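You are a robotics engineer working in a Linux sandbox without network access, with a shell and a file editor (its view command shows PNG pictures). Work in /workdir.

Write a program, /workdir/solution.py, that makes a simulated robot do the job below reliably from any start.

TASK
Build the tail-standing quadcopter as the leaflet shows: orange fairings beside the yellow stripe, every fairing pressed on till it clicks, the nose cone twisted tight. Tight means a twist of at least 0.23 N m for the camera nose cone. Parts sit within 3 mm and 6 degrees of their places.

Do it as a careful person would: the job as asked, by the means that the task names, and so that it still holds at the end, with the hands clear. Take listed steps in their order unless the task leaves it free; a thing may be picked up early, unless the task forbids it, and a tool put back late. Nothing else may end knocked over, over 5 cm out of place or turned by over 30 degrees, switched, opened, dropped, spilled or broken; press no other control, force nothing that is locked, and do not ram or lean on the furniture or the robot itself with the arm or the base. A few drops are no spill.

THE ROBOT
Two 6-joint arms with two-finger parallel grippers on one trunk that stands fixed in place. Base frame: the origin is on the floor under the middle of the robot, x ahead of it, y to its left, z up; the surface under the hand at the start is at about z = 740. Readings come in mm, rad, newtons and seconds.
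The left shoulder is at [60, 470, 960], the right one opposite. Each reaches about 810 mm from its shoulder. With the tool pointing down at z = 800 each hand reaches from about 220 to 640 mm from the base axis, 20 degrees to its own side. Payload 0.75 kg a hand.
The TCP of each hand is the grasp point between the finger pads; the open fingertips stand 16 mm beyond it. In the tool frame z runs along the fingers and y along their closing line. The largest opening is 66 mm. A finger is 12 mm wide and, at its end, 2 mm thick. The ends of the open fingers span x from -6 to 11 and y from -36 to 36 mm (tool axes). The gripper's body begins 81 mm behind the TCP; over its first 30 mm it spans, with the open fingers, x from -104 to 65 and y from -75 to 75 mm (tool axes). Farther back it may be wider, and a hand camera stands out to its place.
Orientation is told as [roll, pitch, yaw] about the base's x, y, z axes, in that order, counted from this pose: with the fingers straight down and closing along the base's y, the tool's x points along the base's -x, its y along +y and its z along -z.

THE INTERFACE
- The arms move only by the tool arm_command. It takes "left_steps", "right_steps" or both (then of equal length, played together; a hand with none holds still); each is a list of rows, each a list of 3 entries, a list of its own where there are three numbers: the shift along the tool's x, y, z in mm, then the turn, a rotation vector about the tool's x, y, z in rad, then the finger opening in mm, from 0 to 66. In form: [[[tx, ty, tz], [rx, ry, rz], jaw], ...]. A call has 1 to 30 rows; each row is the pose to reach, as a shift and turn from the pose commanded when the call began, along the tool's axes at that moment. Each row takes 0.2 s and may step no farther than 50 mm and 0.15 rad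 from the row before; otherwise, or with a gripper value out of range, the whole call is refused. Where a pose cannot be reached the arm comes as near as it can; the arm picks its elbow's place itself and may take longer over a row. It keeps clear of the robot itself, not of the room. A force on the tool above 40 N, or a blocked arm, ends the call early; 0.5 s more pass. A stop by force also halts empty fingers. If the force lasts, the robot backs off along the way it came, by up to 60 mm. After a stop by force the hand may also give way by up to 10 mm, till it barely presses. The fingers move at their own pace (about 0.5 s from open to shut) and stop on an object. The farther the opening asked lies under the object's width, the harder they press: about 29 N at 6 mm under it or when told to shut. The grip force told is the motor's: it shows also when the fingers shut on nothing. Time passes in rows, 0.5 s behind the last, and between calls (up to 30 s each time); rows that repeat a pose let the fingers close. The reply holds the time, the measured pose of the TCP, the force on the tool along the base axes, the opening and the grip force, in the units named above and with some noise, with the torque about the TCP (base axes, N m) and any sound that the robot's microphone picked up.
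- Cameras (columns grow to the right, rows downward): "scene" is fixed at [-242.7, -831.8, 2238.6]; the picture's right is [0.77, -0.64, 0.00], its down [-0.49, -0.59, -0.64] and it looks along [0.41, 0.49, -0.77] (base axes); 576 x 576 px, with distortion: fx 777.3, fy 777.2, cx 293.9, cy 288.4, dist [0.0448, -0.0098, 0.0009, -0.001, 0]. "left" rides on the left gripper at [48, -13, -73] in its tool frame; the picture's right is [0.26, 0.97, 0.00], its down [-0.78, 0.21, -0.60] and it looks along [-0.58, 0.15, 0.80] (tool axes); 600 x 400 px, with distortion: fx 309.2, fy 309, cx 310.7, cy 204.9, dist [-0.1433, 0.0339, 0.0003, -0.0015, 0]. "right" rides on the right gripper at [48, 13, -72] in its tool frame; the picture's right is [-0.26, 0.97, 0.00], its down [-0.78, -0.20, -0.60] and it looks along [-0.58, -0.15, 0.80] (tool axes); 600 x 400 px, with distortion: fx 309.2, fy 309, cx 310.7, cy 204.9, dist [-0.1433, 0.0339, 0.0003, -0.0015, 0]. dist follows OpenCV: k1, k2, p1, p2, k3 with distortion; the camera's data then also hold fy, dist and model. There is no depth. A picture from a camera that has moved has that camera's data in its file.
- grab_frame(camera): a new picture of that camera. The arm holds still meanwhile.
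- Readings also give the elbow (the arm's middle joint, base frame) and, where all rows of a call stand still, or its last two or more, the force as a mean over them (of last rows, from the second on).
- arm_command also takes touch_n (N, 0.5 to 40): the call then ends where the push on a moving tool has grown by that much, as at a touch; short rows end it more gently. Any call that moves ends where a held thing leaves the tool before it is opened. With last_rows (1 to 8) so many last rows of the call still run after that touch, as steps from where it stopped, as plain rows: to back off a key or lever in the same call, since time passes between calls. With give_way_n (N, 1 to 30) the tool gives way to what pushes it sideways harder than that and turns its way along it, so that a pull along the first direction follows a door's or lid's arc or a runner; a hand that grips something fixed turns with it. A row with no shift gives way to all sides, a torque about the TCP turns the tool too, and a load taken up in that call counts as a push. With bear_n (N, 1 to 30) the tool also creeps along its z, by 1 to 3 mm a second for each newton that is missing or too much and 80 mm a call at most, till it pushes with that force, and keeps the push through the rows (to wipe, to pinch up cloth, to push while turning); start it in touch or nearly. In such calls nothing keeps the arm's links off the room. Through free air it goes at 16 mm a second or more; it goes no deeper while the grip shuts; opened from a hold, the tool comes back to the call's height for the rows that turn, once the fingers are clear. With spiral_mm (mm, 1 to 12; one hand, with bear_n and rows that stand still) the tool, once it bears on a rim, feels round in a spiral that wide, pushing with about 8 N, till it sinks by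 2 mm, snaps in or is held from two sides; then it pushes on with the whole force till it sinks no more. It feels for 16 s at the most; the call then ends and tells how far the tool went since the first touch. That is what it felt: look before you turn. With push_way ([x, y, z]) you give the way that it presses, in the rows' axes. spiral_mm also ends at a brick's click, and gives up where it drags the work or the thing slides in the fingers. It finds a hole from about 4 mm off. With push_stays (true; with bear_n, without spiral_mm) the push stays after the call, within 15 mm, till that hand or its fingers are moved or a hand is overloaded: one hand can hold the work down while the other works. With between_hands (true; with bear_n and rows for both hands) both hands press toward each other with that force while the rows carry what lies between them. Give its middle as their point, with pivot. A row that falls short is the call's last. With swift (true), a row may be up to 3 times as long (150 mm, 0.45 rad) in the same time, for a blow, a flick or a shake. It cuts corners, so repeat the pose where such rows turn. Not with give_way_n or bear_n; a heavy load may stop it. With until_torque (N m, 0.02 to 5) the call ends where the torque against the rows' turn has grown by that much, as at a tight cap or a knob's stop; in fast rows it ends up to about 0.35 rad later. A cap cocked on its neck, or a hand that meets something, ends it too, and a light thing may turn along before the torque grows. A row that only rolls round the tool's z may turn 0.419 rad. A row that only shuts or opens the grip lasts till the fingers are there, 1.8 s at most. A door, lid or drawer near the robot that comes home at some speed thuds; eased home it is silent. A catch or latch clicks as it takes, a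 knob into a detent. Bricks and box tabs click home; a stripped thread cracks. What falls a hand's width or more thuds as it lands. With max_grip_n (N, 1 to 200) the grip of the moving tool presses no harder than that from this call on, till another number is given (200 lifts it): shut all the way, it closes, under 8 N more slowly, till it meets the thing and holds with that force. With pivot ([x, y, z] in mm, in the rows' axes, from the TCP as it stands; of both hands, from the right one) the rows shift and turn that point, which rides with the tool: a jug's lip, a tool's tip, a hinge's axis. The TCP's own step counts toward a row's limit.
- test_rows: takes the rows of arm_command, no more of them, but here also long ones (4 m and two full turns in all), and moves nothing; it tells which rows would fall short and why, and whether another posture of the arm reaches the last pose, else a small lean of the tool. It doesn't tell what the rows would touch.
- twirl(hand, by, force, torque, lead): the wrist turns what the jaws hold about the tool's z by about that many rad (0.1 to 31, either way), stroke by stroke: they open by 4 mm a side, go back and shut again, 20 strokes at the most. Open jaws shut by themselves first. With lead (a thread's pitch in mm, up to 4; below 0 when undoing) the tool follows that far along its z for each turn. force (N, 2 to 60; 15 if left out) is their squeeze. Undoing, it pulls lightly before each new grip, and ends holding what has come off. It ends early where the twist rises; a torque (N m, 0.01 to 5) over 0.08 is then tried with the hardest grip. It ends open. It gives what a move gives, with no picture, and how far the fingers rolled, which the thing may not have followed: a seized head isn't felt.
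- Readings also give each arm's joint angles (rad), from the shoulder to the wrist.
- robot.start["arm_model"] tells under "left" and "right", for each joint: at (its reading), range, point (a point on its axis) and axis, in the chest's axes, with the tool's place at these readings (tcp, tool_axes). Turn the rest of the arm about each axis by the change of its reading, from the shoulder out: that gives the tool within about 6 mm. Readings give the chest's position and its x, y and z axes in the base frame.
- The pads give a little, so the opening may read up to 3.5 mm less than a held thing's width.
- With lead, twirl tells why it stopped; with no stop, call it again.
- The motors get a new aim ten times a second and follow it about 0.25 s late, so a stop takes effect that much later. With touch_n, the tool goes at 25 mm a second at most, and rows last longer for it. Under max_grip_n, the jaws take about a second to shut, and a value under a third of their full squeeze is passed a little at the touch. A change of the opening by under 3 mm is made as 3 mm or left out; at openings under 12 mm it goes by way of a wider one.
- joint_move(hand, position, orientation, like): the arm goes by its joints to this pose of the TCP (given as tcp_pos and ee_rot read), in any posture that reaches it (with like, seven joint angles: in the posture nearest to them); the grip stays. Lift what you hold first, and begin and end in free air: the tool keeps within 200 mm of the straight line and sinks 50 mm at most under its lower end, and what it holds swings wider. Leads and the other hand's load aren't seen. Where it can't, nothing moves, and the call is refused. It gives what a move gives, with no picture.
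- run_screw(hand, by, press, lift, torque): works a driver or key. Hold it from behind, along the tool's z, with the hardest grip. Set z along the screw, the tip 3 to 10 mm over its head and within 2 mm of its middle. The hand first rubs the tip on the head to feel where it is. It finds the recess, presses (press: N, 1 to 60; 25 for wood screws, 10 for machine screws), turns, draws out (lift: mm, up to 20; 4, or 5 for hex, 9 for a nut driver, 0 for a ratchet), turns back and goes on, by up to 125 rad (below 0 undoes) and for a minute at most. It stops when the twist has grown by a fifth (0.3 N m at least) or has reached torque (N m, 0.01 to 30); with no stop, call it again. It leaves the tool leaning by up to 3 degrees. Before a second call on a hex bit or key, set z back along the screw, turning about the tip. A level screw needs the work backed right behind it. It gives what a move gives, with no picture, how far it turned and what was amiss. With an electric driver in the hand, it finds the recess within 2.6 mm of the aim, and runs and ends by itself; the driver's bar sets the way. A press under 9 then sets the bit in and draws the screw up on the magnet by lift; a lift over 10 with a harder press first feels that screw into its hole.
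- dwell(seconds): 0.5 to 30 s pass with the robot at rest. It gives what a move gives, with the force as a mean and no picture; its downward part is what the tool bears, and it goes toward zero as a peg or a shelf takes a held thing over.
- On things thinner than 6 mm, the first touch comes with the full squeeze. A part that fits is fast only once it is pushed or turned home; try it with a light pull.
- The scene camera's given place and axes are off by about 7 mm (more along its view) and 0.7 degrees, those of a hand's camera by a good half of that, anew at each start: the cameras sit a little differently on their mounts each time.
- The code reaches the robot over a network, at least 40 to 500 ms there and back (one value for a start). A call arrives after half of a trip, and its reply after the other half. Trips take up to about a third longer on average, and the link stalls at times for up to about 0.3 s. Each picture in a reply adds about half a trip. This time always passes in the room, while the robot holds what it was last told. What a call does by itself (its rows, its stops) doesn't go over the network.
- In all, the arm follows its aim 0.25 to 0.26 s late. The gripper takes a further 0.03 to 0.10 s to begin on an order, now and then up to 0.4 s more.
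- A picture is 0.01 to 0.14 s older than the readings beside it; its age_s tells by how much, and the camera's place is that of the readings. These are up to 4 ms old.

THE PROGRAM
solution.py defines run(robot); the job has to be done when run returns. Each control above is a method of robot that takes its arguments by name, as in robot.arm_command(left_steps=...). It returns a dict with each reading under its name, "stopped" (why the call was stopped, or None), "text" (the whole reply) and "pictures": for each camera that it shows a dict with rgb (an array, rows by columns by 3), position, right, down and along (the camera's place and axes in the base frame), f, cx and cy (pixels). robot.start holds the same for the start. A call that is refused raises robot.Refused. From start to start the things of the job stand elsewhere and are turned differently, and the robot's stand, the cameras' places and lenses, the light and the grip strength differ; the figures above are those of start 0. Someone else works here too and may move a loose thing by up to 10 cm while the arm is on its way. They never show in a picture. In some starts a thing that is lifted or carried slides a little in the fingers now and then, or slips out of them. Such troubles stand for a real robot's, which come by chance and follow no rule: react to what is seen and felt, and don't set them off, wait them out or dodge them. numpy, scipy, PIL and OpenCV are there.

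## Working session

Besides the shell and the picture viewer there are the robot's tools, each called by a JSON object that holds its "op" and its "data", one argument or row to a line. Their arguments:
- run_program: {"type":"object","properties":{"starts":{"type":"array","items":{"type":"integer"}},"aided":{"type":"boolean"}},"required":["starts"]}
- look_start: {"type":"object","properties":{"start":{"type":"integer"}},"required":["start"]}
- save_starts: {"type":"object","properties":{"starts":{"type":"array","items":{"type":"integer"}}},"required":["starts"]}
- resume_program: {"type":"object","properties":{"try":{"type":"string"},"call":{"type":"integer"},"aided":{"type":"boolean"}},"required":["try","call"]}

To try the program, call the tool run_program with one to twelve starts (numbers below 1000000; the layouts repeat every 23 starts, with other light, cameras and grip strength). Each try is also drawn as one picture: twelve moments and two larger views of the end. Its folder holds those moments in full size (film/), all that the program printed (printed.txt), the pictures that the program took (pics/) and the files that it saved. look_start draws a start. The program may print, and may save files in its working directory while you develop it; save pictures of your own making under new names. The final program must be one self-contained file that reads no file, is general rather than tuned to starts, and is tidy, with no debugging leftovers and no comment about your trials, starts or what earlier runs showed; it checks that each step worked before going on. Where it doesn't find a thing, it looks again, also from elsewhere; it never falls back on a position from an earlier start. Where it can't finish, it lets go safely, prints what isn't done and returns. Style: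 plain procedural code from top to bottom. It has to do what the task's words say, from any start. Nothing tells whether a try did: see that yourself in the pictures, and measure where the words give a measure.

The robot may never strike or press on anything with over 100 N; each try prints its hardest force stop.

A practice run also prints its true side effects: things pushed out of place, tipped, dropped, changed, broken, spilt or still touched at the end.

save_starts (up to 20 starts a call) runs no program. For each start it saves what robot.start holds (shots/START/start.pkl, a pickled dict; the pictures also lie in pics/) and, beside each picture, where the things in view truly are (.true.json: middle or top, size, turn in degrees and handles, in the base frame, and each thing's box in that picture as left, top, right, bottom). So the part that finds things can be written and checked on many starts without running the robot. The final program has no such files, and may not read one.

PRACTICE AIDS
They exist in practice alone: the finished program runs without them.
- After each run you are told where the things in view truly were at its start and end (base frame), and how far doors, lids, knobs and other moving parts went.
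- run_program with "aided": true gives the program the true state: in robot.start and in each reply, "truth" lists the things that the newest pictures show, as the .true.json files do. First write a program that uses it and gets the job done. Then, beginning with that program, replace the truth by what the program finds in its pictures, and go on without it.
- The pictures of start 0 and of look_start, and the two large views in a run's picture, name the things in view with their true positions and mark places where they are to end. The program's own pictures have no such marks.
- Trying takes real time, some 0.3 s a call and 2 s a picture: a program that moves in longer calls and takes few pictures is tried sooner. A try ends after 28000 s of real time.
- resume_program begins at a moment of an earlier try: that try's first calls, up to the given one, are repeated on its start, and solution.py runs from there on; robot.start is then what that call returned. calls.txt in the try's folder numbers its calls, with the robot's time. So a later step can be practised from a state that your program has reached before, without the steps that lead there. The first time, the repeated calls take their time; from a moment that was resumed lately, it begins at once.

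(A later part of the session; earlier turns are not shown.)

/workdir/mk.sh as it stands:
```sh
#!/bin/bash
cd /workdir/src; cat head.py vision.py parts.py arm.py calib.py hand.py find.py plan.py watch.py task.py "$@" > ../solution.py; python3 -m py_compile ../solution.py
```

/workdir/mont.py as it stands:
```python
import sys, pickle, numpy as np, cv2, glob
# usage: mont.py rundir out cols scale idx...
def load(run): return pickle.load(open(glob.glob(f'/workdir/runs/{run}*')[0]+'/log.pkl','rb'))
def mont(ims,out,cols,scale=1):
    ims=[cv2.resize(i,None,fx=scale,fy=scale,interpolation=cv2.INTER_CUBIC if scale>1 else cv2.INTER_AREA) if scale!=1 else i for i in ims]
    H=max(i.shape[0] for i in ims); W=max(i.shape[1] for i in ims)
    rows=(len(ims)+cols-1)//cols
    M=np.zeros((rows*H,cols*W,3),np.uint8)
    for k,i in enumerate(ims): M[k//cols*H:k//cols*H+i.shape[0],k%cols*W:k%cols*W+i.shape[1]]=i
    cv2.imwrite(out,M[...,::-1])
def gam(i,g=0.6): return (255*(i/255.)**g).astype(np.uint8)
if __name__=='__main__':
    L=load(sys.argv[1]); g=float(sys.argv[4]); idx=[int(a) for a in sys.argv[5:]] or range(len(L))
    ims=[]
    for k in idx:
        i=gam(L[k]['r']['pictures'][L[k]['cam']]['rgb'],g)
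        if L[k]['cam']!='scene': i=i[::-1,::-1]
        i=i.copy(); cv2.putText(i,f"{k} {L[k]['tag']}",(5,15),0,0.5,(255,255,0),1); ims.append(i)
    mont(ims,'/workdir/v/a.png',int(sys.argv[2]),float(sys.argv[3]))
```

```bash
cd /workdir && cat src/watch.py src/full.py src/dbg.py
```

```text
# ---------------------------------------------------------------- keeping track of things

def rest_of(thing):
    return max(KINDS[thing['kind']]['rests'], key=lambda rest: rest[2, :3] @ thing['T'][2, :3])


def flattened(thing):
    """A thing's pose, put back on the table's level."""
    level = levelled(thing['T'] @ inv(rest_of(thing)))
    level[2, 3] = world['jig'][2, 3]
    return level @ rest_of(thing)


def motors_on_stand():
    return [thing for thing in things_of('motor') if thing['seat'] and thing['seat'][0] == 'stand']


def fits(fit):
    return fit['share'] > (0.3 if fit['colour'] > 0.9 else 0.4) and fit['colour'] > 0.55


def recheck(view, thing):
    """Measure a thing on the table anew if the picture shows enough of it, and forget it if it isn't there."""
    kind, others = thing['kind'], bodies_but(thing)
    shown = showing(view, KINDS[kind]['shape'], thing['T'], others)[1]
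    if shown < (0.6 if kind == 'leaflet' else 0.3) or sharpness(view, thing['T']) < 0.3:
        return
    fit = measure(view, kind, flattened(thing), others)
    note('recheck', kind, gap(fit['T'], thing['T'])[[0, 1, 2, 5]], fit['share'], fit['colour'], shown)
    if fits(fit):
        thing.update(T=fit['T'], view=view, fit=fit)
        for motor in motors_on_stand() if kind == 'stand' else ():
            motor['T'] = seat_pose(motor['seat'])
    elif shown > 0.6 or fit['colour'] < 0.3:
        forget(thing, *(motors_on_stand() if kind == 'stand' else ()))


def reconsider(view, thing):
    """A thing on the table whose edges fit poorly may have fallen over: take the pose that fits clearly better, if there is one."""
    fit = best_guess(view, thing['kind'], bodies_but(thing)) if thing['fit']['share'] < 0.5 else None
    if fit and fit['count'] > 1.25 * thing['fit']['count'] + 10:
        note('reconsidered', thing['kind'], gap(fit['T'], thing['T']))
        thing.update(T=fit['T'], fit=fit)


def face_cone(view, cone):
    """Only its lens tells how the cone is turned, so all turns are tried."""
    others = bodies_but(cone)
    trials = [measure(view, 'cone', turned(cone['T'], angle), others, 0.5, 0.15) for angle in np.arange(20) * np.pi / 10]
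    cone['T'] = max(trials, key=lambda fit: fit['count'] * (1.4 - 0.4 / max(fit['share'], 0.01)))['T']


def measure_seated(view, kind, seat, T, others):
    """The best fit of a part in a seat, at its place or as far above it as it may have stuck."""
    shift, spin = dict(slot=(0.5, 0.025), bay=(0.6, 0.02), nose=(0.8, 0.2), stand=(2.0, 0)).get(seat[0], (1.5, 0))
    best = measure(view, kind, T, others, shift, spin, 1.0)
    for height in np.arange(4, SEATS[seat[0]][0] + 2, 4) if best['share'] < 0.6 else ():
        fit = measure(view, kind, raised(seat_pose(seat), height), others, shift, spin, 2.0)
        if fit['share'] > best['share'] + 0.15 and fit['count'] > best['count']:
            best = fit
    note('seated', kind, seat, gap(best['T'], seat_pose(seat))[[0, 1, 2, 5]], best['share'], best['colour'], best['shown'])
    return best


def least_shown(kind):
    """How much of a seated part must show for it to be judged; motors and the battery are mostly sunk in their seats."""
    return dict(motor=0.15, battery=0.12).get(kind, 0.3)


def is_home(thing):
    off = gap(thing['T'], seat_pose(thing['seat']))
    return off[2] < 4.5 and abs(off[5]) < 0.08 if thing['kind'] == 'cone' else off[2] < 2


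def remeasure(view, thing):
    """Measure a seated part anew. Tells whether it is there, or gives None if the picture can't tell."""
    others = bodies_but(thing)
    if showing(view, KINDS[thing['kind']]['shape'], thing['T'], others)[1] < least_shown(thing['kind']):
        return None
    fit = measure_seated(view, thing['kind'], thing['seat'], thing['T'], others)
    there = fit['share'] > 0.38 and (fits(fit) or fit['share'] > 0.6)
    if there:
        thing.update(T=fit['T'], view=view)
    return there


def remeasure_fuselage(view):
    """The fuselage has a little play in the jig, so its place is taken anew from every close picture."""
    guess = nudged(world['fuselage'], 0.3 * gap(world['jig'] @ pose(R=Rz(world['stripe'])), world['fuselage']))
    top = np.eye(6)
    top[:3, 3:] = np.cross([0, 0, FUSELAGE_TOP], np.eye(3)).T
    spread = top @ np.diag([0.5, 0.5, 0.25, 0.001, 0.001, 0.01]) ** 2 @ top.T
    fit = match([view], FUSELAGE, guess, spread, bodies_but(), (4, 3, 2, 1.5))
    note('fuselage', apply(fit['T'], [0, 0, FUSELAGE_TOP]) - apply(world['jig'], [0, 0, FUSELAGE_TOP]), fit['share'], fit['count'])
    if fit['share'] > 0.5 and fit['count'] > 60:
        world['fuselage'] = fit['T']


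def discover_seated(view, kind, seat):
    """Add the part that the picture shows in a seat that was thought to be empty, if there is one."""
    T, others = seat_pose(seat), bodies_but()
    if sharpness(view, T) > 0.8 and showing(view, KINDS[kind]['shape'], T, others)[1] > 1.3 * least_shown(kind):
        fit = measure_seated(view, kind, seat, T, others)
        if fit['share'] > 0.45 and (kind == 'motor' or fit['colour'] > 0.7):
            thing = add_thing(kind, fit['T'], seat)
            thing['done'] = seat[0] in ('slot', 'ring', 'bay') and is_home(thing)


def observe(view):
    """Bring the list of things up to date with a picture."""
    for thing in sorted(world['things'], key=lambda thing: -sharpness(view, thing['T'])):
        if thing['seat'] is None and (view['camera'] in HANDS or 'view' not in thing):
            recheck(view, thing)
    for kind in list(KINDS)[1:]:
        for seat in vacant_seats(kind):
            if missing(kind):
                discover_seated(view, kind, seat)
        while missing(kind) and discover(view, kind):
            pass


def take_turn(hand):
    """Get the other arm out of the way."""
    return park(other(hand))


def outlooks(point, distance, hands, shape=None, T=None, others=()):
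    """Postures from which a hand's camera sees a point, or the body around it: the easy and unhindered ones first."""
    solids, found = surroundings(), []
    for hand in hands:
        outward = bearing(point - arms[hand]['shoulder'])
        for swing, dip in itertools.product((0, -0.45, 0.45, -0.9, 0.9), (1.05, 0.85, 0.65, 0.45)):
            tool = viewpoint(hand, point, outward + swing, dip, distance)
            q = joints_for(hand, tool, 598.0)
            if q is not None and tool[2, 3] > world['jig'][2, 3] + 90:
                points = point[None] if shape is None else apply(T, shape['stuffing'][::5])
                blocked = hidden(points, (tool @ camera_mount(hand))[:3, 3], bodies_but() if shape is None else others).mean()
                cost = strain(q) + 3 * crowding(hand, q, 66, solids) + 5 * blocked + (dip - 0.85) ** 2 + 0.3 * swing ** 2
                if cost < np.inf:
                    found.append((cost + 1.0 * (hand != hands[0]), hand, q))
    return [entry[1:] for entry in sorted(found, key=lambda entry: entry[0])]


def look_from(hand, q):
    """A picture from this posture with the fingers out of the way, or None."""
    if not arms[hand]['held']:
        arms[hand]['jaw'] = 66.0
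    return look(hand) if take_turn(hand) and travel(hand, q) else None


def nearest_hands(point):
    return sorted(HANDS, key=lambda hand: np.linalg.norm(point - arms[hand]['shoulder']))


def look_over(point, distance=330.0, choice=0):
    """Look at a place on the table with the nearer hand, and note what is there."""
    found = outlooks(np.array([point[0], point[1], world['jig'][2, 3] + 20]), distance, nearest_hands(np.r_[point[:2], 0]))
    view = look_from(*found[choice % len(found)]) if found else None
    if view:
        observe(view)


def hints(kind):
    """Places at which the scene camera, with both arms out of the way, shows something like a thing of this kind."""
    if not (park('left') and park('right')):
        return []
    view, places = look('scene'), []
    observe(view)
    for _, T in search(view, kind, KINDS[kind]['rests'], bodies_but()) if missing(kind) else ():
        place = apply(T, middle_of(KINDS[kind]['shape']))
        if all(np.linalg.norm(place - known) > 70 for known in places):
            places.append(place)
    return places[:3]


def seek(kind, near):
    """Look for the missing things of a kind: near a place, where the scene camera hints at them, and then all over the table."""
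    places = sorted(itertools.product((350, 530, 700), range(-450, 451, 180)), key=lambda place: np.linalg.norm(near[:2] - place))
    if missing(kind):
        look_over(near, 250.0)
    hinted = hints(kind) if missing(kind) else []
    stops = [(place, 230.0, choice) for choice in (0, 5) for place in hinted] + [(near, 230.0, 5)]
    for stop in stops + [(place, 330.0, 0) for place in places] + [(place, 240.0, 6) for place in places]:
        if missing(kind):
            look_over(*stop)


def inspect(hand, thing, view):
    """The picture in which a seated part is found: this one or, if it leaves doubt, one from a better place. Else None."""
    if remeasure(view, thing):
        return view
    shape = KINDS[thing['kind']]['shape']
    middle = apply(thing['T'], middle_of(shape))
    for hand, q in outlooks(middle, 180.0, (hand, other(hand)), shape, thing['T'], bodies_but(thing))[:7:3]:
        view = look_from(hand, q)
        if view and remeasure(view, thing):
            return view
    return None


# ---------------------------------------------------------------- getting ready

def find_jig():
    """The jig as the scene camera shows it, with both arms out of the way."""
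    for _ in range(3):
        view = look('scene')
        for score, T in search(view, 'jig', KINDS['jig']['rests'], [])[:2]:
            fit = max((measure(view, 'jig', T @ pose(R=Rz(yaw)), (), 5.0, 0.1) for yaw in np.arange(-3, 4) * np.pi / 14),
                      key=lambda fit: fit['count'])
            note('scene jig', fit['T'][:3, 3], bearing(fit['T'][:3, 0]), score, fit['share'])
            if score > 0.4 and fit['share'] > 0.35:
                world['first_jig'] = world['jig'] = pose([*fit['T'][:2, 3], TABLE_HEIGHT], levelled(fit['T'])[:3, :3])
                world['spread'] = np.diag(np.r_[ARM_ERRORS, ARM_ERRORS, 15, 15, 3, 0.06] ** 2)
                observe(view)
                return True
    return False


def stripe_votes(view):
    """For each quarter turn of the fuselage, how well the picture shows the yellow stripe where it would then be."""
    votes = []
    for k in range(4):
        points = apply(world['jig'] @ pose(R=Rz(k * QUARTER_TURN)), [(-28.5, y, z) for y in (-3, 3) for z in range(76, 123, 5)])
        pixels = pixels_of(view, points)
        seen = pixels[in_picture(view, pixels) & ~hidden(points, view['T'][:3, 3], [(JIG, world['jig'])], 0.4)].round().astype(int)
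        votes.append((2 * tints(view)['yellow'][seen[:, 1], seen[:, 0]] - 1).sum())
    return np.array(votes)


def learn_arm(hand):
    """Look at the jig from the postures that tell most about this arm's errors. Gives the votes for the stripe, or None."""
    tried, votes = [], []
    solids = surroundings()
    while len(votes) < 8 and len(tried) < 14:
        target = world['jig'][:3, 3] + [0, 0, 100]
        outward, best = bearing(target - arms[hand]['shoulder']), (-np.inf,)
        choices = ((-0.8, -0.4, 0, 0.4, 0.8), (0.45, 0.7, 0.95), (190, 240), (-1.2, -0.6, 0, 0.6, 1.2))
        for choice in itertools.product(*choices if votes else ((0, -0.3, 0.3), (0.7, 0.9), (240, 290), (0,))):
            tool = viewpoint(hand, target, outward + choice[0], *choice[1:])
            q = joints_for(hand, tool, 595.0)
            if q is not None and choice not in tried and q[4] > 0.25 and tool[2, 3] > target[2] + 75:
                gain = np.linalg.slogdet(jig_spread(hand, q))[1] if votes else 0
                if gain > best[0] and gaps(balls_of(hand, q, 66), solids).min() > 25:
                    best = gain, choice, q
        if len(best) == 1:
            break
        tried.append(best[1])
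        view = look_from(hand, best[2])
        if view and sight_jig(view):
            votes.append(stripe_votes(view))
    return np.sum(votes, 0) if len(votes) >= 5 else None


def get_ready(robot):
    """Find the jig, learn both arms' errors on it, and find the parts. Tells whether the work can begin."""
    begin(robot)
    for hand in HANDS:
        arms[hand]['rest'] = rest_posture(hand, np.array(robot.start['pictures']['scene']['position']))
        drive(hand, [arms[hand]['q'] - [0, 0.15, 0, 0, 0, 0], arms[hand]['rest']])
    if not find_jig():
        return False
    votes = np.zeros(4)
    for hand in HANDS[::-1]:
        seen = learn_arm(hand)
        if seen is None:
            return False
        votes += seen
        side = np.sign(arms[hand]['shoulder'][1])
        for x, y in ((600, 130), (430, 200), (560, 350)):
            look_over((x, side * y))
    note('stripe', votes)
    world['stripe'] = votes.argmax() * QUARTER_TURN
    world['fuselage'] = world['jig'] @ pose(R=Rz(world['stripe']))
    world['ready'] = True
    for kind in list(KINDS)[1:]:
        seek(kind, (things_of('stand')[0]['T'] if kind == 'motor' and things_of('stand') else world['jig'])[:3, 3])
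    return True

class Late(Exception): pass
_play = play
def play(*a, **k):
    if world['reply']['clock'] > CAP: raise Late
    return _play(*a, **k)
CAP = 1900
@guarded
def run(robot):
    try:
        if not get_ready(Spy(robot)): return print('not ready')
        stage()
        print('undone', build())
        park('left'); park('right')
    except Late: print('late', len(open_steps()))

import pickle, time, copy, os, sys
np.set_printoptions(suppress=True, precision=2, linewidth=200)
LOG = dict(calls=[], pics=[]); T0 = time.time()
def slim(r): return {k: v for k, v in r.items() if k not in ('pictures', 'arm_model')}
class Spy:
    def __init__(s, robot, n0=0):
        s.r = robot; s.start = robot.start; s.Refused = robot.Refused; s.n = n0; s.truth = robot.start.get('truth')
    def __getattr__(s, name):
        f = getattr(s.r, name)
        def call(**kw):
            s.n += 1
            if LOG['pics'] and 'after' not in LOG['pics'][-1]: LOG['pics'][-1]['after'] = snapshot(True)
            t0 = time.time(); r = f(**kw); LOG['t_' + name] = LOG.get('t_' + name, 0) + time.time() - t0
            if r.get('truth'): s.truth = r['truth']
            e = dict(n=s.n, name=name, kw={k: v for k, v in kw.items() if 'steps' not in k}, r=slim(r), tag=LOG.get('tag', ''),
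                     aim={h: arms[h]['aim'].copy() for h in arms if 'aim' in arms[h]})
            LOG['calls'].append(e)
            if name == 'grab_frame':
                c = kw['camera']
                LOG['pics'].append(dict(n=s.n, tag=LOG.get('tag', ''), cam=c, r=r, state=slim(world['reply']), snap=snapshot(True)))
            else:
                ex = [l for l in r['text'].split('\n') if not l.startswith(('left_', 'right_', 'chest', 'clock', 'stop')) and 'joints allow' not in l]
                if ex or r['stopped']: note('!!', (r['stopped'] or '')[:110], ' | '.join(ex)[:220])
            return r
        return call
def snapshot(light=False):
    memo = {id(t['view']): 0 for t in world.get('things', []) + [a['held'] for a in arms.values() if a['held']] if 'view' in t}
    return copy.deepcopy(({k: v for k, v in world.items() if k not in ('robot', 'reply') and not (light and k in ('sightings', 'scene'))}, arms), memo)
def checkpoint(name):
    pickle.dump((world['robot'].n, snapshot()), open(f'cp_{name}.pkl', 'wb')); print('CP', name, world['robot'].n)
def restore(robot, path, call=None):
    import glob
    n, (w, a) = pickle.load(open(glob.glob('/workdir/runs/' + path)[0], 'rb'))
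    world.clear(); world.update(w); arms.update(a); world['robot'] = Spy(robot, call or n)
    if 'left_tcp_pos' in robot.start: take_readings(robot.start)
    else: take_readings(world['robot'].dwell(seconds=0.5))
def dump():
    print('real', int(time.time() - T0), {k[2:]: int(v) for k, v in LOG.items() if k.startswith('t_')})
    open('notes.txt', 'w').write(''.join('%d %s\n' % (n, ' '.join(fmt(x) for x in a)) for n, a in LOG.get('notes', [])))
    pickle.dump(LOG['pics'], open('log.pkl', 'wb')); pickle.dump(LOG['calls'], open('calls.pkl', 'wb'))
def tag(t): LOG['tag'] = t
def truth(name):
    t = world['robot'].truth
    t = t['things'] if isinstance(t, dict) and 'things' in t else t
    return [x for x in t if x['name'] == name]
D = np.radians
def guarded(f):
    def run(robot):
        try: f(robot)
        except Exception:
            import traceback; print(traceback.format_exc()[-1200:])
        dump()
    return run
def note(*a):
    LOG.setdefault('notes', []).append((getattr(world.get('robot'), 'n', 0), copy.deepcopy(a)))
def fmt(x):
    if isinstance(x, (float, np.floating)): return '%.2f' % x
    if isinstance(x, (np.ndarray, list)): return '[' + ' '.join(('%.1f' if abs(v) > 0.25 else '%.2f') % v for v in x) + ']'
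    if isinstance(x, tuple) and len(x) == 16: return '%.0f,%.0f,%.0f,z%.1f' % (x[3], x[7], np.degrees(np.arctan2(x[4], x[0])), x[10])
    if isinstance(x, tuple): return '(' + ','.join(fmt(v) for v in x) + ')'
    return str(x)
def stage():
    take_readings(world['robot'].dwell(seconds=0.5))
    pickle.dump((world['robot'].n, snapshot()), open(f"cp_{world['robot'].n}.pkl", 'wb')); note('CP', len(open_steps()), 'open', world['reply']['clock'])
```

```bash
cd /workdir && cat src/task.py
```

```text
# ---------------------------------------------------------------- taking and fitting one part

def holding(hand):
    held = arms[hand]['held']
    return bool(held) and 0.6 * held['grasp']['width'] < arms[hand]['width'] < held['grasp']['width'] + 4


def slid_poses(view, shape, grip, others):
    """The few best fitting poses, in the tool's frame, that a part may have slid to between the fingers."""
    shifts = np.array([(x, 0, z) for x in range(-18, 19) for z in range(-18, 19)])
    trials = []
    for tilt in np.arange(-0.9, 0.91, 0.05):
        T = pose(TIP, Ry(tilt)) @ pose(-TIP) @ grip
        _, points, _, normals = visible_edges(view, shape, T, [(shape, T)] + others)
        if len(points) > 20:
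            every = len(points) // 120 + 1
            score = edge_score(view, pixels_of(view, apply(T, points[::every]) + shifts[:, None]), normals[::every], 2.0)
            trials.append((score.max(), pose(shifts[score.argmax()]) @ T))
    return [T for _, T in sorted(trials, key=lambda trial: -trial[0])[:8]]


def regard_held(hand):
    """Measure how the held part sits in the fingers. Gives the picture."""
    view, thing, tool = look(hand), arms[hand]['held'], tool_pose(hand)
    shape, grip = KINDS[thing['kind']]['shape'], thing['grip']
    local = dict(view, T=inv(tool) @ view['T'])
    others = [(body, inv(tool) @ T) for body, T in bodies_but(thing)]
    lever = np.eye(6)
    lever[:3, 3:] = np.cross(TIP - grip[:3, 3], np.eye(3)).T
    spread = lever @ np.diag([1.5, 0.6, 1.5, 0.015, 0.05, 0.015]) ** 2 @ lever.T
    best = match([local], shape, grip, spread, others, (9, 7, 5, 4, 3, 2, 1.5))
    if best['share'] < 0.85 * thing['clear']:
        slid = [match([local], shape, start, spread, others, (6, 4, 3, 2, 1.5)) for start in slid_poses(local, shape, grip, others)]
        best = max([best] + [fit for fit in slid if fit['count'] > 1.2 * best['count'] + 10], key=lambda fit: fit['count'] * fit['share'])
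    note('held', thing['kind'], gap(inv(grip) @ best['T'], pose()), best['share'], best['count'])
    if best['share'] > 0.3:
        thing.update(grip=best['T'], T=tool @ best['T'], clear=best['share'])
    return view


def withdraw(hand):
    start = tool_pose(hand)
    for _ in range(2):
        if glide(hand, backed(start, LOOK_BACK), 15.0):
            break


def let_go(hand, opening):
    """Open the fingers and draw them back."""
    arms[hand]['held'] = None
    set_jaw(hand, opening)
    withdraw(hand)


def give_up_lost(hand):
    """The part has left the fingers: get clear and look for it."""
    thing, spot = arms[hand]['held'], tool_pose(hand)[:3, 3]
    note('LOST', thing['kind'], spot)
    let_go(hand, thing['grasp']['openings'][1])
    forget(thing)
    observe(look(hand))
    seek(thing['kind'], spot)


def sighted(hand, thing):
    """Take a picture of the thing that the hand is about to grip. Tells whether it was measured in it."""
    view = look(hand)
    if thing['seat'] is None or thing['seat'][0] == 'stand':
        observe(view)
    if not any(thing is known for known in world['things']):
        return False
    if thing['seat'] and remeasure(view, thing) is False and not thing['done']:
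        forget(thing)
        return False
    if thing['seat'] is None and thing.get('view') is view:
        reconsider(view, thing)
    if thing['kind'] == 'cone' and not thing['done'] and not is_lying(thing['T']):
        face_cone(view, thing)
    return thing.get('view') is view


def grasp_pose(thing, grasp):
    return (levelled(thing['T']) if thing['seat'] else thing['T']) @ grasp['T']


def approach(hand, thing, grasp, opening):
    """Bring the open fingers around a part, looking at it twice on the way. Tells whether they got there."""
    planned = thing['T']
    q = joints_for(hand, backed(grasp_pose(thing, grasp), LOOK_BACK), 603.0)
    arms[hand]['jaw'] = 66.0
    if q is None or not (take_turn(hand) and travel(hand, q)):
        return False
    for distance in (40, 0):
        if not sighted(hand, thing):
            note('not sighted', thing['kind'])
            break
        goal, moved = grasp_pose(thing, grasp), gap(thing['T'], planned)
        cost = station_cost(hand, goal, 8, opening, grasp['width'], surroundings(thing), slack=1.5)
        if np.linalg.norm(moved[:3]) > 25 or np.linalg.norm(moved[3:]) > 0.35 or cost == np.inf:
            note('replan', thing['kind'], moved, cost)
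            break
        arms[hand]['jaw'] = opening
        if not glide(hand, backed(goal, distance) if distance else raised(goal, 5)):
            break
        if not distance and hover(hand, goal, TIP, 1.1, 4, 5.0):
            return True
    withdraw(hand)
    return False


def squeezed(grip, kind, point):
    """A part's pose in the tool's frame after the shutting fingers have centred it and squared its flat faces."""
    if kind in ('wing', 'battery'):
        face = grip[:3, np.abs(grip[1, :2]).argmax()]
        grip = pose(TIP, turn(np.cross(face * np.sign(face[1]), [0, 1, 0]))) @ pose(-TIP) @ grip
    return pose((0, -apply(grip, point)[1], 0)) @ grip


def pick(move):
    """Grip a part and lift it clear. Tells whether it is held."""
    hand, thing, grasp = move['hand'], move['thing'], move['grasp']
    rim = SEATS[thing['seat'][0]][0] if thing['seat'] else 0
    if not approach(hand, thing, grasp, move['opening']):
        return False
    grip = squeezed(inv(tool_pose(hand)) @ thing['T'], thing['kind'], grasp['point'])
    set_jaw(hand, 0)
    note('gripped', thing['kind'], hand, arms[hand]['width'], world['reply'][hand + '_grasp_force'])
    if abs(arms[hand]['width'] - grasp['width']) > 4:
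        let_go(hand, move['opening'])
        observe(look(hand))
        return False
    thing.update(grasp=grasp, grip=grip, seat=('hand', hand), clear=0.7, done=False)
    arms[hand]['held'] = thing
    glide(hand, raised(tool_pose(hand), rim + 16), 5.0)
    return holding(hand)


def tool_for(hand, seat, spin, height):
    """The tool pose that puts the held part at a height above its place in a seat, turned about its own axis by spin."""
    return raised(seat_pose(seat) @ pose(R=Rz(spin)), height) @ inv(arms[hand]['held']['grip'])


def foot_of(hand):
    thing = arms[hand]['held']
    return apply(tool_pose(hand) @ thing['grip'], FEET[thing['kind']])


def foot_offset(hand, seat):
    """From the place of the held part's foot in the seat to where it is."""
    return foot_of(hand) - apply(seat_pose(seat), FEET[arms[hand]['held']['kind']])


def regard_seat(hand, seat):
    """Measure the held part and, in the same picture, what it is to go into."""
    view = regard_held(hand)
    if seat[0] in ('slot', 'bay', 'nose'):
        remeasure_fuselage(view)
    elif seat[0] in ('ring', 'cap'):
        remeasure(view, thing_at('slot' if seat[0] == 'ring' else 'ring', seat[1]))
    else:
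        observe(view)


def station_for(hand, seat, solids):
    """Cost, turn and opening for placing the held part as it now sits in the fingers."""
    thing, (rim, _, free) = arms[hand]['held'], SEATS[seat[0]]
    grasp = dict(thing['grasp'], T=inv(thing['grip']))
    return best_station(hand, thing['kind'], raised(seat_pose(seat), free), grasp, rim - free + 6, solids, 0.3, 0.7)


def placeable(hand, seat, spin, opening):
    thing, (rim, _, free) = arms[hand]['held'], SEATS[seat[0]]
    solids = surroundings(thing)
    if seat[0] == 'table' and gaps(balls_in(KINDS[thing['kind']]['shape'], seat_pose(seat)), solids).min() < 10:
        return False
    return station_cost(hand, tool_for(hand, seat, spin, free), rim - free + 3, opening, arms[hand]['width'], solids, slack=2.0) < np.inf


def seat_exists(seat):
    return seat[0] != 'stand' or bool(things_of('stand'))


def come_over(hand, seat):
    """Carry the held part to where the camera sees it over a seat. Gives the turn and the opening for placing it, or None."""
    for _ in range(3):
        cost, spin, opening = station_for(hand, seat, surroundings(arms[hand]['held']))
        if cost == np.inf:
            note('no station')
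            return None
        q = joints_for(hand, within_reach(hand, backed(tool_for(hand, seat, spin, SEATS[seat[0]][0] + 12), 45)), 603.0)
        if q is None or not travel(hand, q) or not holding(hand):
            return None
        regard_seat(hand, seat)
        if not seat_exists(seat):
            return None
        if placeable(hand, seat, spin, opening):
            return spin, opening
        note('not placeable')
    return None


def descend(hand, seat, height, step):
    """Lower the held part step by step to a height above its place. Gives how far it lags if it is held up, else 0."""
    expected = foot_offset(hand, seat)[2]
    while foot_offset(hand, seat)[2] > height + 0.7:
        depth = min(step, foot_offset(hand, seat)[2] - height + 1)
        expected -= depth
        if not ease(hand, (0, 0, -depth)):
            break
        if foot_offset(hand, seat)[2] - expected > 4.5:
            return foot_offset(hand, seat)[2] - expected
    return 0.0


def enter(hand, seat, spin, opening):
    """Bring the held part's foot into the mouth of a seat, trying around if it lands on the rim. Tells whether it is in."""
    thing = arms[hand]['held']
    rim, inside, _ = SEATS[seat[0]]
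    spot = 0
    for _ in range(10):
        aside = 0.5 * np.sqrt(spot) * np.array([np.cos(2.4 * spot), np.sin(2.4 * spot), 0])
        goal = pose(aside) @ tool_for(hand, seat, spin, rim + 2)
        if glide(hand, raised(goal, 9)) and hover(hand, goal, apply(thing['grip'], FEET[thing['kind']]), 0.5, 8):
            descend(hand, seat, inside - 1, 8.0)
        if not holding(hand):
            return False
        regard_seat(hand, seat)
        if not seat_exists(seat):
            return False
        miss = foot_offset(hand, seat)
        note('probe', seat, spot, miss @ seat_pose(seat)[:3, :3], world['reply'][hand + '_wrist_force'])
        if miss[2] < inside and np.hypot(*miss[:2]) < (5 if seat[0] in ('ring', 'stand') else 3):
            return True
        spot += np.hypot(*(miss - aside)[:2]) < 0.9
        glide(hand, raised(tool_pose(hand), rim + 4 - miss[2]), 4.0)
        if not placeable(hand, seat, spin, opening):
            note('not placeable')
            break
    return False


def centre_ring(hand, k):
    """A wing has play in its slot, and a motor passes between the jig's posts only with the ring brought to their middle."""
    across = world['jig'][:3, :3] @ Rz(world['stripe'] + DIAGONALS[k])[:, 1]
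    for _ in range(4):
        off = (foot_of(hand) - world['jig'][:3, 3]) @ across
        note('ring off', off)
        if abs(off) < 1.1 or not ease(hand, -np.clip(off, -3, 3) * across):
            break


def lead_down(hand, seat, opening):
    """Lead the part on down as far as the fingers have room. Tells whether it may be let go."""
    solids, start, free = surroundings(arms[hand]['held']), tool_pose(hand), SEATS[seat[0]][2]
    height, depth = foot_offset(hand, seat)[2], 0
    while depth < height + 1:
        q = joints_for(hand, raised(start, -depth - 2), 604.0)
        if q is None or crowding(hand, q, opening, solids) > 2.2:
            break
        depth += 2
    for _ in range(3):
        if seat[0] == 'ring':
            centre_ring(hand, seat[1])
        lag = descend(hand, seat, min(height - depth, free), 9.0 if seat[0] == 'ring' else 14.0)
        if foot_offset(hand, seat)[2] < free + 2.5:
            return True
        note('held up', foot_offset(hand, seat), lag)
        if not (lag and holding(hand) and ease(hand, (0, 0, lag))):
            break
    return False


def has_snapped():
    return 'snap' in world['heard'] or 'click' in world['heard']


def press(hand):
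    """Push the held fairing down, ever harder, till it is heard to snap on. Tells whether it did."""
    base, point = arms[hand]['aim'].copy(), arms[hand]['held']['grip'][:3, 3]
    for force in (12, 18, 23, 28, 32):
        if has_snapped() or not bear(hand, force, point, base):
            break
        note('press', force, world['heard'][:30], world['reply'][hand + '_wrist_force'])
    if not arms[hand]['adrift']:
        bear(hand, 0, point, base)
    return has_snapped()


def set_down(hand, seat, spin, opening):
    """Stand or lay the held part on the table and look how it came to rest."""
    thing = arms[hand]['held']
    if not (glide(hand, tool_for(hand, seat, spin, 15)) and glide(hand, tool_for(hand, seat, spin, 4), 3.0)
            and ease(hand, (0, 0, -foot_offset(hand, seat)[2] - 2))):
        return False
    thing.update(T=tool_pose(hand) @ thing['grip'] @ pose(R=Rz(-spin)), seat=None)
    thing['T'] = flattened(thing)
    let_go(hand, opening)
    observe(look(hand))
    return True


def fit_in(hand, seat, spin, opening):
    """Put the held part into a seat, let go and check that it is home."""
    thing = arms[hand]['held']
    world['heard'] = ''
    if not (enter(hand, seat, spin, opening) and lead_down(hand, seat, opening) and (seat[0] != 'cap' or press(hand))):
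        if holding(hand) and seat_exists(seat):
            glide(hand, raised(tool_pose(hand), SEATS[seat[0]][0] + 10 - foot_offset(hand, seat)[2]), 4.0)
        return False
    note('release', seat, foot_offset(hand, seat))
    thing.update(T=raised(seat_pose(seat) @ pose(R=Rz(spin)), 3 * (seat[0] == 'nose')), seat=seat)
    let_go(hand, opening)
    view = inspect(hand, thing, look(hand))
    if view and thing['kind'] == 'cone':
        face_cone(view, thing)
    thing['done'] = seat[0] == 'cap' or is_home(thing)
    if view is None and seat[0] != 'cap':
        forget(thing)
    note('fitted', seat, view is not None, thing['done'], gap(thing['T'], seat_pose(seat)))
    return True


def place(hand, seat):
    """Carry the held part to a seat and leave it there. Tells whether it was let go."""
    station = come_over(hand, seat)
    return station is not None and (set_down if seat[0] == 'table' else fit_in)(hand, seat, *station)


def set_aside(hand):
    """Put the held part in the nearest free place: upright or, failing that, as it hangs in the fingers."""
    thing, tool = arms[hand]['held'], tool_pose(hand)
    solids, best = surroundings(thing), (np.inf, None)
    for rest in (None, resting(KINDS[thing['kind']]['shape'], (tool @ thing['grip'])[2, :3])):
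        for stop, cost in stopovers(thing['kind'], rest, solids):
            cost += np.linalg.norm((seat_pose(stop) - tool)[:3, 3]) / 300
            if cost < best[0]:
                best = min(best, (cost + station_for(hand, stop, solids)[0], stop), key=lambda entry: entry[0])
        if best[1]:
            note('set aside', best[1], best[0])
            place(hand, best[1])
            return


def carry_out(move):
    """Make one move. Whatever goes wrong, the hand ends empty and the list of things is up to date."""
    hand, thing = move['hand'], move['thing']
    note('MOVE', thing['kind'], hand, move['seat'], move['cost'], np.degrees(np.arccos(-move['grasp']['T'][2, 2])), thing['T'][:3, 3])
    if not (pick(move) and place(hand, move['seat'])):
        thing['misses'].append(move['hold'])
    for _ in range(3):
        if holding(hand):
            set_aside(hand)
    if arms[hand]['held']:
        give_up_lost(hand)


# ---------------------------------------------------------------- twisting the nose cone

TIGHT_TWIST, SURE_TWIST, THREAD_DROP, CONE_WIDTH = 0.45, 0.72, 2.0, 54.5


def plan_stroke(cone):
    """The hand, first grasp and length of the best clockwise stroke that the cone can be given."""
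    solids, step, best = surroundings(cone), np.pi / 36, (-np.inf, None)
    for hand, lean in itertools.product(HANDS, (33, 40, 46, 52)):
        start = bearing(cone['T'][:3, 3] - arms[hand]['shoulder']) - bearing(cone['T'][:3, 0]) + 14 * step
        grasps = pinch((0, 0, 19), start - np.arange(29) * step, [lean], CONE_WIDTH, (66, 66))
        costs = [station_cost(hand, grasp_pose(cone, grasp), 10, 66, CONE_WIDTH, solids) for grasp in grasps]
        for first, count in itertools.product(range(17), range(4, 13)):
            worth = 0.5 * count - max(costs[first:first + count + 1])
            if worth > best[0]:
                best = worth, (hand, grasps[first], count * step)
    return best[1]


def stroke(hand, cone, length):
    """Shut the fingers on the cone and turn it clockwise till it resists. Gives the greatest twist that was felt."""
    set_jaw(hand, 0)
    start, axis, twist = tool_pose(hand), cone['T'][:3, 3], 0.0
    angles = np.arange(0.04, length, 0.04)
    path = [joints_for(hand, pose(axis - [0, 0, THREAD_DROP * angle], Rz(-angle)) @ pose(-axis) @ start, 604.5) for angle in angles]
    aims = aims_for(hand, list(itertools.takewhile(lambda q: q is not None, path)), arms[hand]['q'])
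    while aims and twist < SURE_TWIST and abs(arms[hand]['width'] - CONE_WIDTH) < 4:
        count = 1 if twist > TIGHT_TWIST else 2
        if not play(hand, aims[:count], hold=2):
            break
        aims, twist = aims[count:], max(twist, world['reply'][hand + '_moment'][2])
        note('twist', np.degrees(gap(tool_pose(hand), start)[5]), world['reply'][hand + '_moment'][2], world['heard'][:30])
    cone['T'] = turned(cone['T'], gap(tool_pose(hand), start)[5])
    let_go(hand, 66)
    return twist


def tighten(cone):
    """Twist the cone stroke by stroke till it stops against a twist well over the one that is asked. Tells whether it did."""
    for _ in range(8):
        plan = plan_stroke(cone)
        if plan is None:
            return False
        hand, grasp, length = plan
        if approach(hand, cone, grasp, 66):
            before = cone['T']
            twist = stroke(hand, cone, length)
            if inspect(hand, cone, look(hand)) is None:
                return False
            note('stroke', hand, twist, np.degrees(bearing((inv(world['fuselage']) @ cone['T'])[:3, 0])), cone['T'][2, 3] - world['jig'][2, 3])
            if twist > SURE_TWIST or (twist > TIGHT_TWIST and abs(gap(cone['T'], before)[5]) < 0.1):
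                return True
    return False


# ---------------------------------------------------------------- the job

MOST_MISSES = 8


def make_room():
    """Before anything is built, set the parts in the open that the quadcopter would shut in."""
    for _ in range(8):
        thing = shut_in_part()
        move = thing and plan_clearing(thing)
        if not move:
            return
        carry_out(move)


def open_steps():
    return [(kind, seat) for kind, seat in steps() if not (thing_at(*seat) and thing_at(*seat)['done'])]


def plan_step(kind, seat):
    """The next move toward filling a seat, or None. Parts that have fallen over are stood up first."""
    for thing in loose_parts():
        move = is_lying(thing['T']) and len(thing['misses']) < MOST_MISSES and plan_clearing(thing)
        if move:
            return move
    earlier = [seat for _, seat in steps()[:steps().index((kind, seat))]]
    spare = [thing for thing in things_of(kind) if thing['seat'] not in earlier and not is_lying(thing['T'])]
    spare = [thing for thing in spare if thing['seat'] == seat] or spare
    spare = [thing for thing in spare if len(thing['misses']) < MOST_MISSES]
    return spare and (plan_move(spare, seat) or plan_clearing(spare[0]))


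def advance(kind, seat):
    """Make one move toward filling a seat. Tells whether there is hope for it."""
    move = plan_step(kind, seat)
    if move:
        carry_out(move)
        return True
    lacking = missing(kind)
    seek(kind, world['jig'][:3, 3])
    return missing(kind) < lacking


def build():
    """Do the leaflet's steps in their order. Gives a list of what isn't done."""
    make_room()
    for _ in range(70):
        if not (open_steps() and advance(*open_steps()[0])):
            break
        stage()
    if open_steps():
        return ['%s in %s %d' % (kind, *seat) for kind, seat in open_steps()]
    return [] if tighten(thing_at('nose', 0)) else ['twisting the nose cone tight']
```

```bash
cd /workdir && cat p1.py && cat nt.sh && cat dv.py && cat ov.py && cat tr.py
```

```text
from tr import *
NM={'wing':'wing','camera nose cone':'cone','blue battery':'battery','white fairing':'white','orange fairing':'orange','motor stand':'stand','wing motor':'motor'}
use(load('020_start24')[0]); world.update(ready=True,stripe=0.0)
LEAF={0:(682,56,-2),2:(764,35,3),4:(689,181,11),6:(680,215,-9),8:(660,130,11),9:(739,98,9),11:(691,130,17),13:(744,263,-6),15:(688,98,-1),16:(660,181,-4),18:(647,80,1),19:(690,48,14),22:(739,230,12),1:(714,100,16),3:(705,-46,3),5:(717,168,-4),7:(715,92,6),10:(687,197,2),12:(655,120,5),14:(703,69,15),17:(682,64,15),20:(766,169,3),21:(711,227,-13)}
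def layout(n):
    world['things']=[]; M=[]
    for x in truth_of(n):
        if x['name']=='striped fuselage': world['jig']=world['fuselage']=true_pose(x)
        elif x['name']=='wing motor': M.append(true_pose(x)[:3,3])
        elif x['name'] in NM: add_thing(NM[x['name']],true_pose(x))
    if not things_of('stand'):
        add_thing('stand',pose(np.mean(M,0)-[0,0,38],Rz(bearing(M[0]-M[-1]))) if len(M)>1 else pose((400,-240,740),Rz(1.5)))
    for k in range(4): add_thing('motor',seat_pose(('stand',k)),('stand',k))
    if n in LEAF: add_thing('leaflet',pose((*LEAF[n][:2],740),Rz(D(LEAF[n][2]))))
def show(m): return '%s%.0f:%.1f'%(m['hand'][0],np.degrees(np.arccos(-m['grasp']['T'][2,2])),m['cost'])
def fake(m):
    t=m['thing']; t['T']=seat_pose(m['seat']); t['seat']=None if m['seat'][0]=='table' else m['seat']; t['done']=True if t['seat'] else False
if __name__=='__main__':
  for n in map(int,sys.argv[1:]):
    layout(n); out=[]; t0=time.time()
    for k in range(6):
        t=shut_in_part()
        if t is None: break
        m=plan_clearing(t)
        if m is None: out.append('STUCK '+t['kind']); break
        out.append('[%s: %s %s %s]'%(t['kind'],m['thing']['kind'],show(m),fmt(m['seat'][1]))); fake(m)
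    for kind,seat in steps():
        s=''
        for k in range(4):
            if thing_at(*seat): break
            m=plan_step(kind,seat)
            if not m:
                s+='FAIL' if missing(kind)==0 else 'none'; T=[t for t in things_of(kind) if not t['done']]
                t=T[0] if T else add_thing(kind,pose()); t.update(seat=seat,T=seat_pose(seat),done=True); break
            s+=show(m)+' '; fake(m)
        c=[float(x.split(':')[1]) for x in s.split() if ':' in x]
        if 'FAIL' in s or 'none' in s or len(c)>2 or len(c)>1 and kind not in('wing','white') or c and max(c)>(4.6 if len(c)>1 else 2.8) or os.environ.get('V'): out.append(kind[0]+str(seat[1])+' '+s.strip())
    print(n,'%.0fs'%(time.time()-t0),'|'.join(out),flush=True)
#!/bin/bash
grep -v -e recheck -e 'travel' -e ' jig ' -e 'found scene' $(ls -d runs/$1*)/notes.txt | cut -c1-${2:-150}
# offline access to the program's modules
import os,sys,glob
os.chdir('/workdir')
for f in ['head','vision','parts','arm','calib']+[x for x in ['hand','find','plan','watch','task'] if os.path.exists(f'src/{x}.py')]+['dbg']: exec(compile(open(f'/workdir/src/{f}.py').read(),f+'.py','exec'))
from mont import load, mont, gam
def use(e):
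    w,a=copy.deepcopy(e['snap']); world.clear(); world.update(w); world.setdefault('sightings',[]); arms.update(a); world['reply']=e['state']
def view_of(e,cal=None):
    use(e)
    if cal:
        for h in HANDS: arms[h]['errors']=cal[1][1][h]['errors']
        world['jig']=cal[1][0]['jig']
    c=e['cam']; v=make_view(e['r']['pictures'][c]); v['camera']=c
    if c in HANDS:
        v['q']=arms[c]['q'].copy(); v['T']=tool_pose(c)@camera_mount(c)
        if 'finger_free' in globals(): v['free']=finger_free(c,v)
    return v
def cp(path): return pickle.load(open(glob.glob('/workdir/runs/'+path)[0],'rb'))
def calls(run): return pickle.load(open(glob.glob(f'/workdir/runs/{run}*')[0]+'/calls.pkl','rb'))
def overlay(view,bodies,scale=2,box=None,g=0.6,colors=[(255,0,0),(0,255,0),(255,255,0),(0,255,255),(255,0,255)],hide=(),free=False):
    im=gam(view['rgb'].astype(np.uint8),g)
    if free: im=np.where(view['free'][...,None],im,(im*np.array([1,0.8,0.5])).astype(np.uint8))
    im=cv2.resize(im,None,fx=scale,fy=scale,interpolation=cv2.INTER_CUBIC)
    for i,(s,T) in enumerate(bodies):
        _,_,uv,n=visible_edges(view,s,T,list(bodies)+list(hide))
        for u in uv:
            p=((u+0.5)*scale-0.5).round().astype(int); cv2.circle(im,(int(p[0]),int(p[1])),1 if scale>=3 else 0,colors[i%len(colors)],-1)
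    if box is not None:
        c,w,h=box; c=pixels_of(view,np.array(c,float)) if len(c)==3 else c
        x0=int(np.clip(c[0]-w/2,0,view['rgb'].shape[1]-w)*scale); y0=int(np.clip(c[1]-h/2,0,view['rgb'].shape[0]-h)*scale); im=im[y0:y0+int(h*scale),x0:x0+int(w*scale)]
    if view.get('camera')!='scene': im=im[::-1,::-1]
    return np.ascontiguousarray(im)
def rectify(v,T,ur,vr,s=4,g=0.5,grid=10):
    # plane = T's x (columns) and y (rows)
    U,V=np.meshgrid(np.arange(ur[0],ur[1],1/s),np.arange(vr[0],vr[1],1/s)); P=np.stack([U,V,0*U],-1)
    im=gam(np.clip(sample(v['rgb'],pixels_of(v,apply(T,P))),0,255).astype(np.uint8),g)
    for u in range(int(np.ceil(ur[0]/grid)*grid),int(ur[1]),grid):
        for w in range(int(np.ceil(vr[0]/grid)*grid),int(vr[1]),grid): cv2.circle(im,(int((u-ur[0])*s),int((w-vr[0])*s)),2 if u==0 or w==0 else 1,(255,0,0),-1)
        if u%(2*grid)==0: cv2.putText(im,str(u),(int((u-ur[0])*s)-10,12),0,0.4,(0,0,255),1)
    for w in range(int(np.ceil(vr[0]/grid/2)*grid*2),int(vr[1]),2*grid): cv2.putText(im,str(w),(2,int((w-vr[0])*s)+4),0,0.4,(0,0,255),1)
    return im
def plot(panels,cols,out='v/a.png',W=420,H=330):
    ims=[]
    for title,series in panels:
        im=np.full((H,W,3),255,np.uint8); X=np.concatenate([s[0] for s in series]); Y=np.concatenate([s[1] for s in series])
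        x0,x1,y0,y1=X.min(),X.max(),Y.min(),Y.max(); f=lambda x,y:(int(30+(x-x0)/(x1-x0+1e-9)*(W-40)),int(H-20-(y-y0)/(y1-y0+1e-9)*(H-40)))
        cv2.line(im,f(x0,0),f(x1,0),(200,200,200)); cv2.line(im,f(0,y0),f(0,y1),(200,200,200))
        for s,c in zip(series,[(220,0,0),(0,150,0),(0,0,230),(0,0,0),(230,140,0),(160,0,160)]*3):
            for x,y in zip(s[0],s[1]): cv2.circle(im,f(x,y),2,c,-1)
            if len(s)>2: cv2.polylines(im,[np.array([f(x,y) for x,y in zip(s[0],s[1])])],False,c)
        cv2.putText(im,f'{title} x[{x0:.1f},{x1:.1f}] y[{y0:.1f},{y1:.1f}]',(5,14),0,0.45,(0,0,0),1); ims.append(im)
    mont(ims,out,cols)
# ov.py RUN cols scale w h call... : pictures taken at these calls with the model laid over (state after the next note)
from dv import *
L=load(sys.argv[1]); cols,scale,w,h=int(sys.argv[2]),float(sys.argv[3]),int(sys.argv[4]),int(sys.argv[5])
ims=[]
for a in sys.argv[6:]:
    raw=a.endswith('r'); n=int(a.rstrip('r'))
    k=min(range(len(L)),key=lambda i:abs(L[i]['n']-n)); e=L[k]; v=view_of(e)
    if 'after' in e:
        w_,a_=copy.deepcopy(e['after']); world.update(w_)
    c=e['cam']
    B=[(FUSELAGE,world['fuselage'])] if 'fuselage' in world else []
    if 'after' not in e:
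        for hnd in HANDS:
            if arms[hnd]['held']: arms[hnd]['held']['T']=tool_pose(hnd)@arms[hnd]['held']['grip']
    B+=bodies_but()[1:]
    box=None if w==0 or c=='scene' else (apply(tool_pose(c),[0,0,25]),w,h)
    im=overlay(v,[] if raw else B,scale,box).copy(); cv2.putText(im,f"{e['n']} {c}",(5,15),0,0.5,(255,255,0),1); ims.append(im)
mont(ims,'v/a.png',cols)
from dv import *
import json
def truth_of(start):
    out={}
    for s in sorted(int(os.path.basename(d)) for d in glob.glob('shots/*')):
        if s%23!=start%23: continue
        for f in glob.glob(f'shots/{s}/pics/*.true.json'):
            for x in json.load(open(f))['things']:
                out[(x['name'],tuple(np.round(np.array(x['centre'])/10)))]=x
    return list(out.values())
def true_pose(x):
    c=np.array(x['centre'],float); a=D(x['yaw']); n=x['name']
    if n=='wing': return pose(c-Rz(a)@[45,0,32],Rz(a))
    if n=='wing motor': return pose([c[0],c[1],778])
    if n in('camera nose cone','striped fuselage'): a+=np.pi/2
    return pose([c[0],c[1],740],Rz(a))
STARTS=(24,26,28,30,33,35,37,40,43,44)
```

View /workdir/start0/pics/000_scene.png

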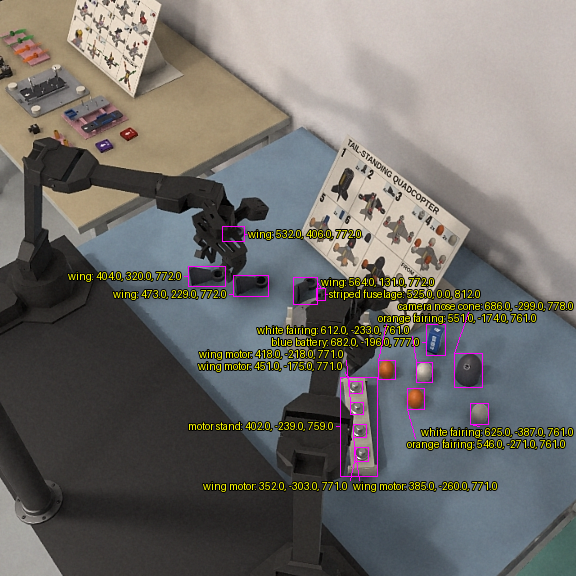

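```bash
cd /workdir && ./mk.sh dbg.py full.py && (nohup python3 p1.py $(seq 0 22) > p1all.txt 2>&1 &)
```

```text
(no output)
```

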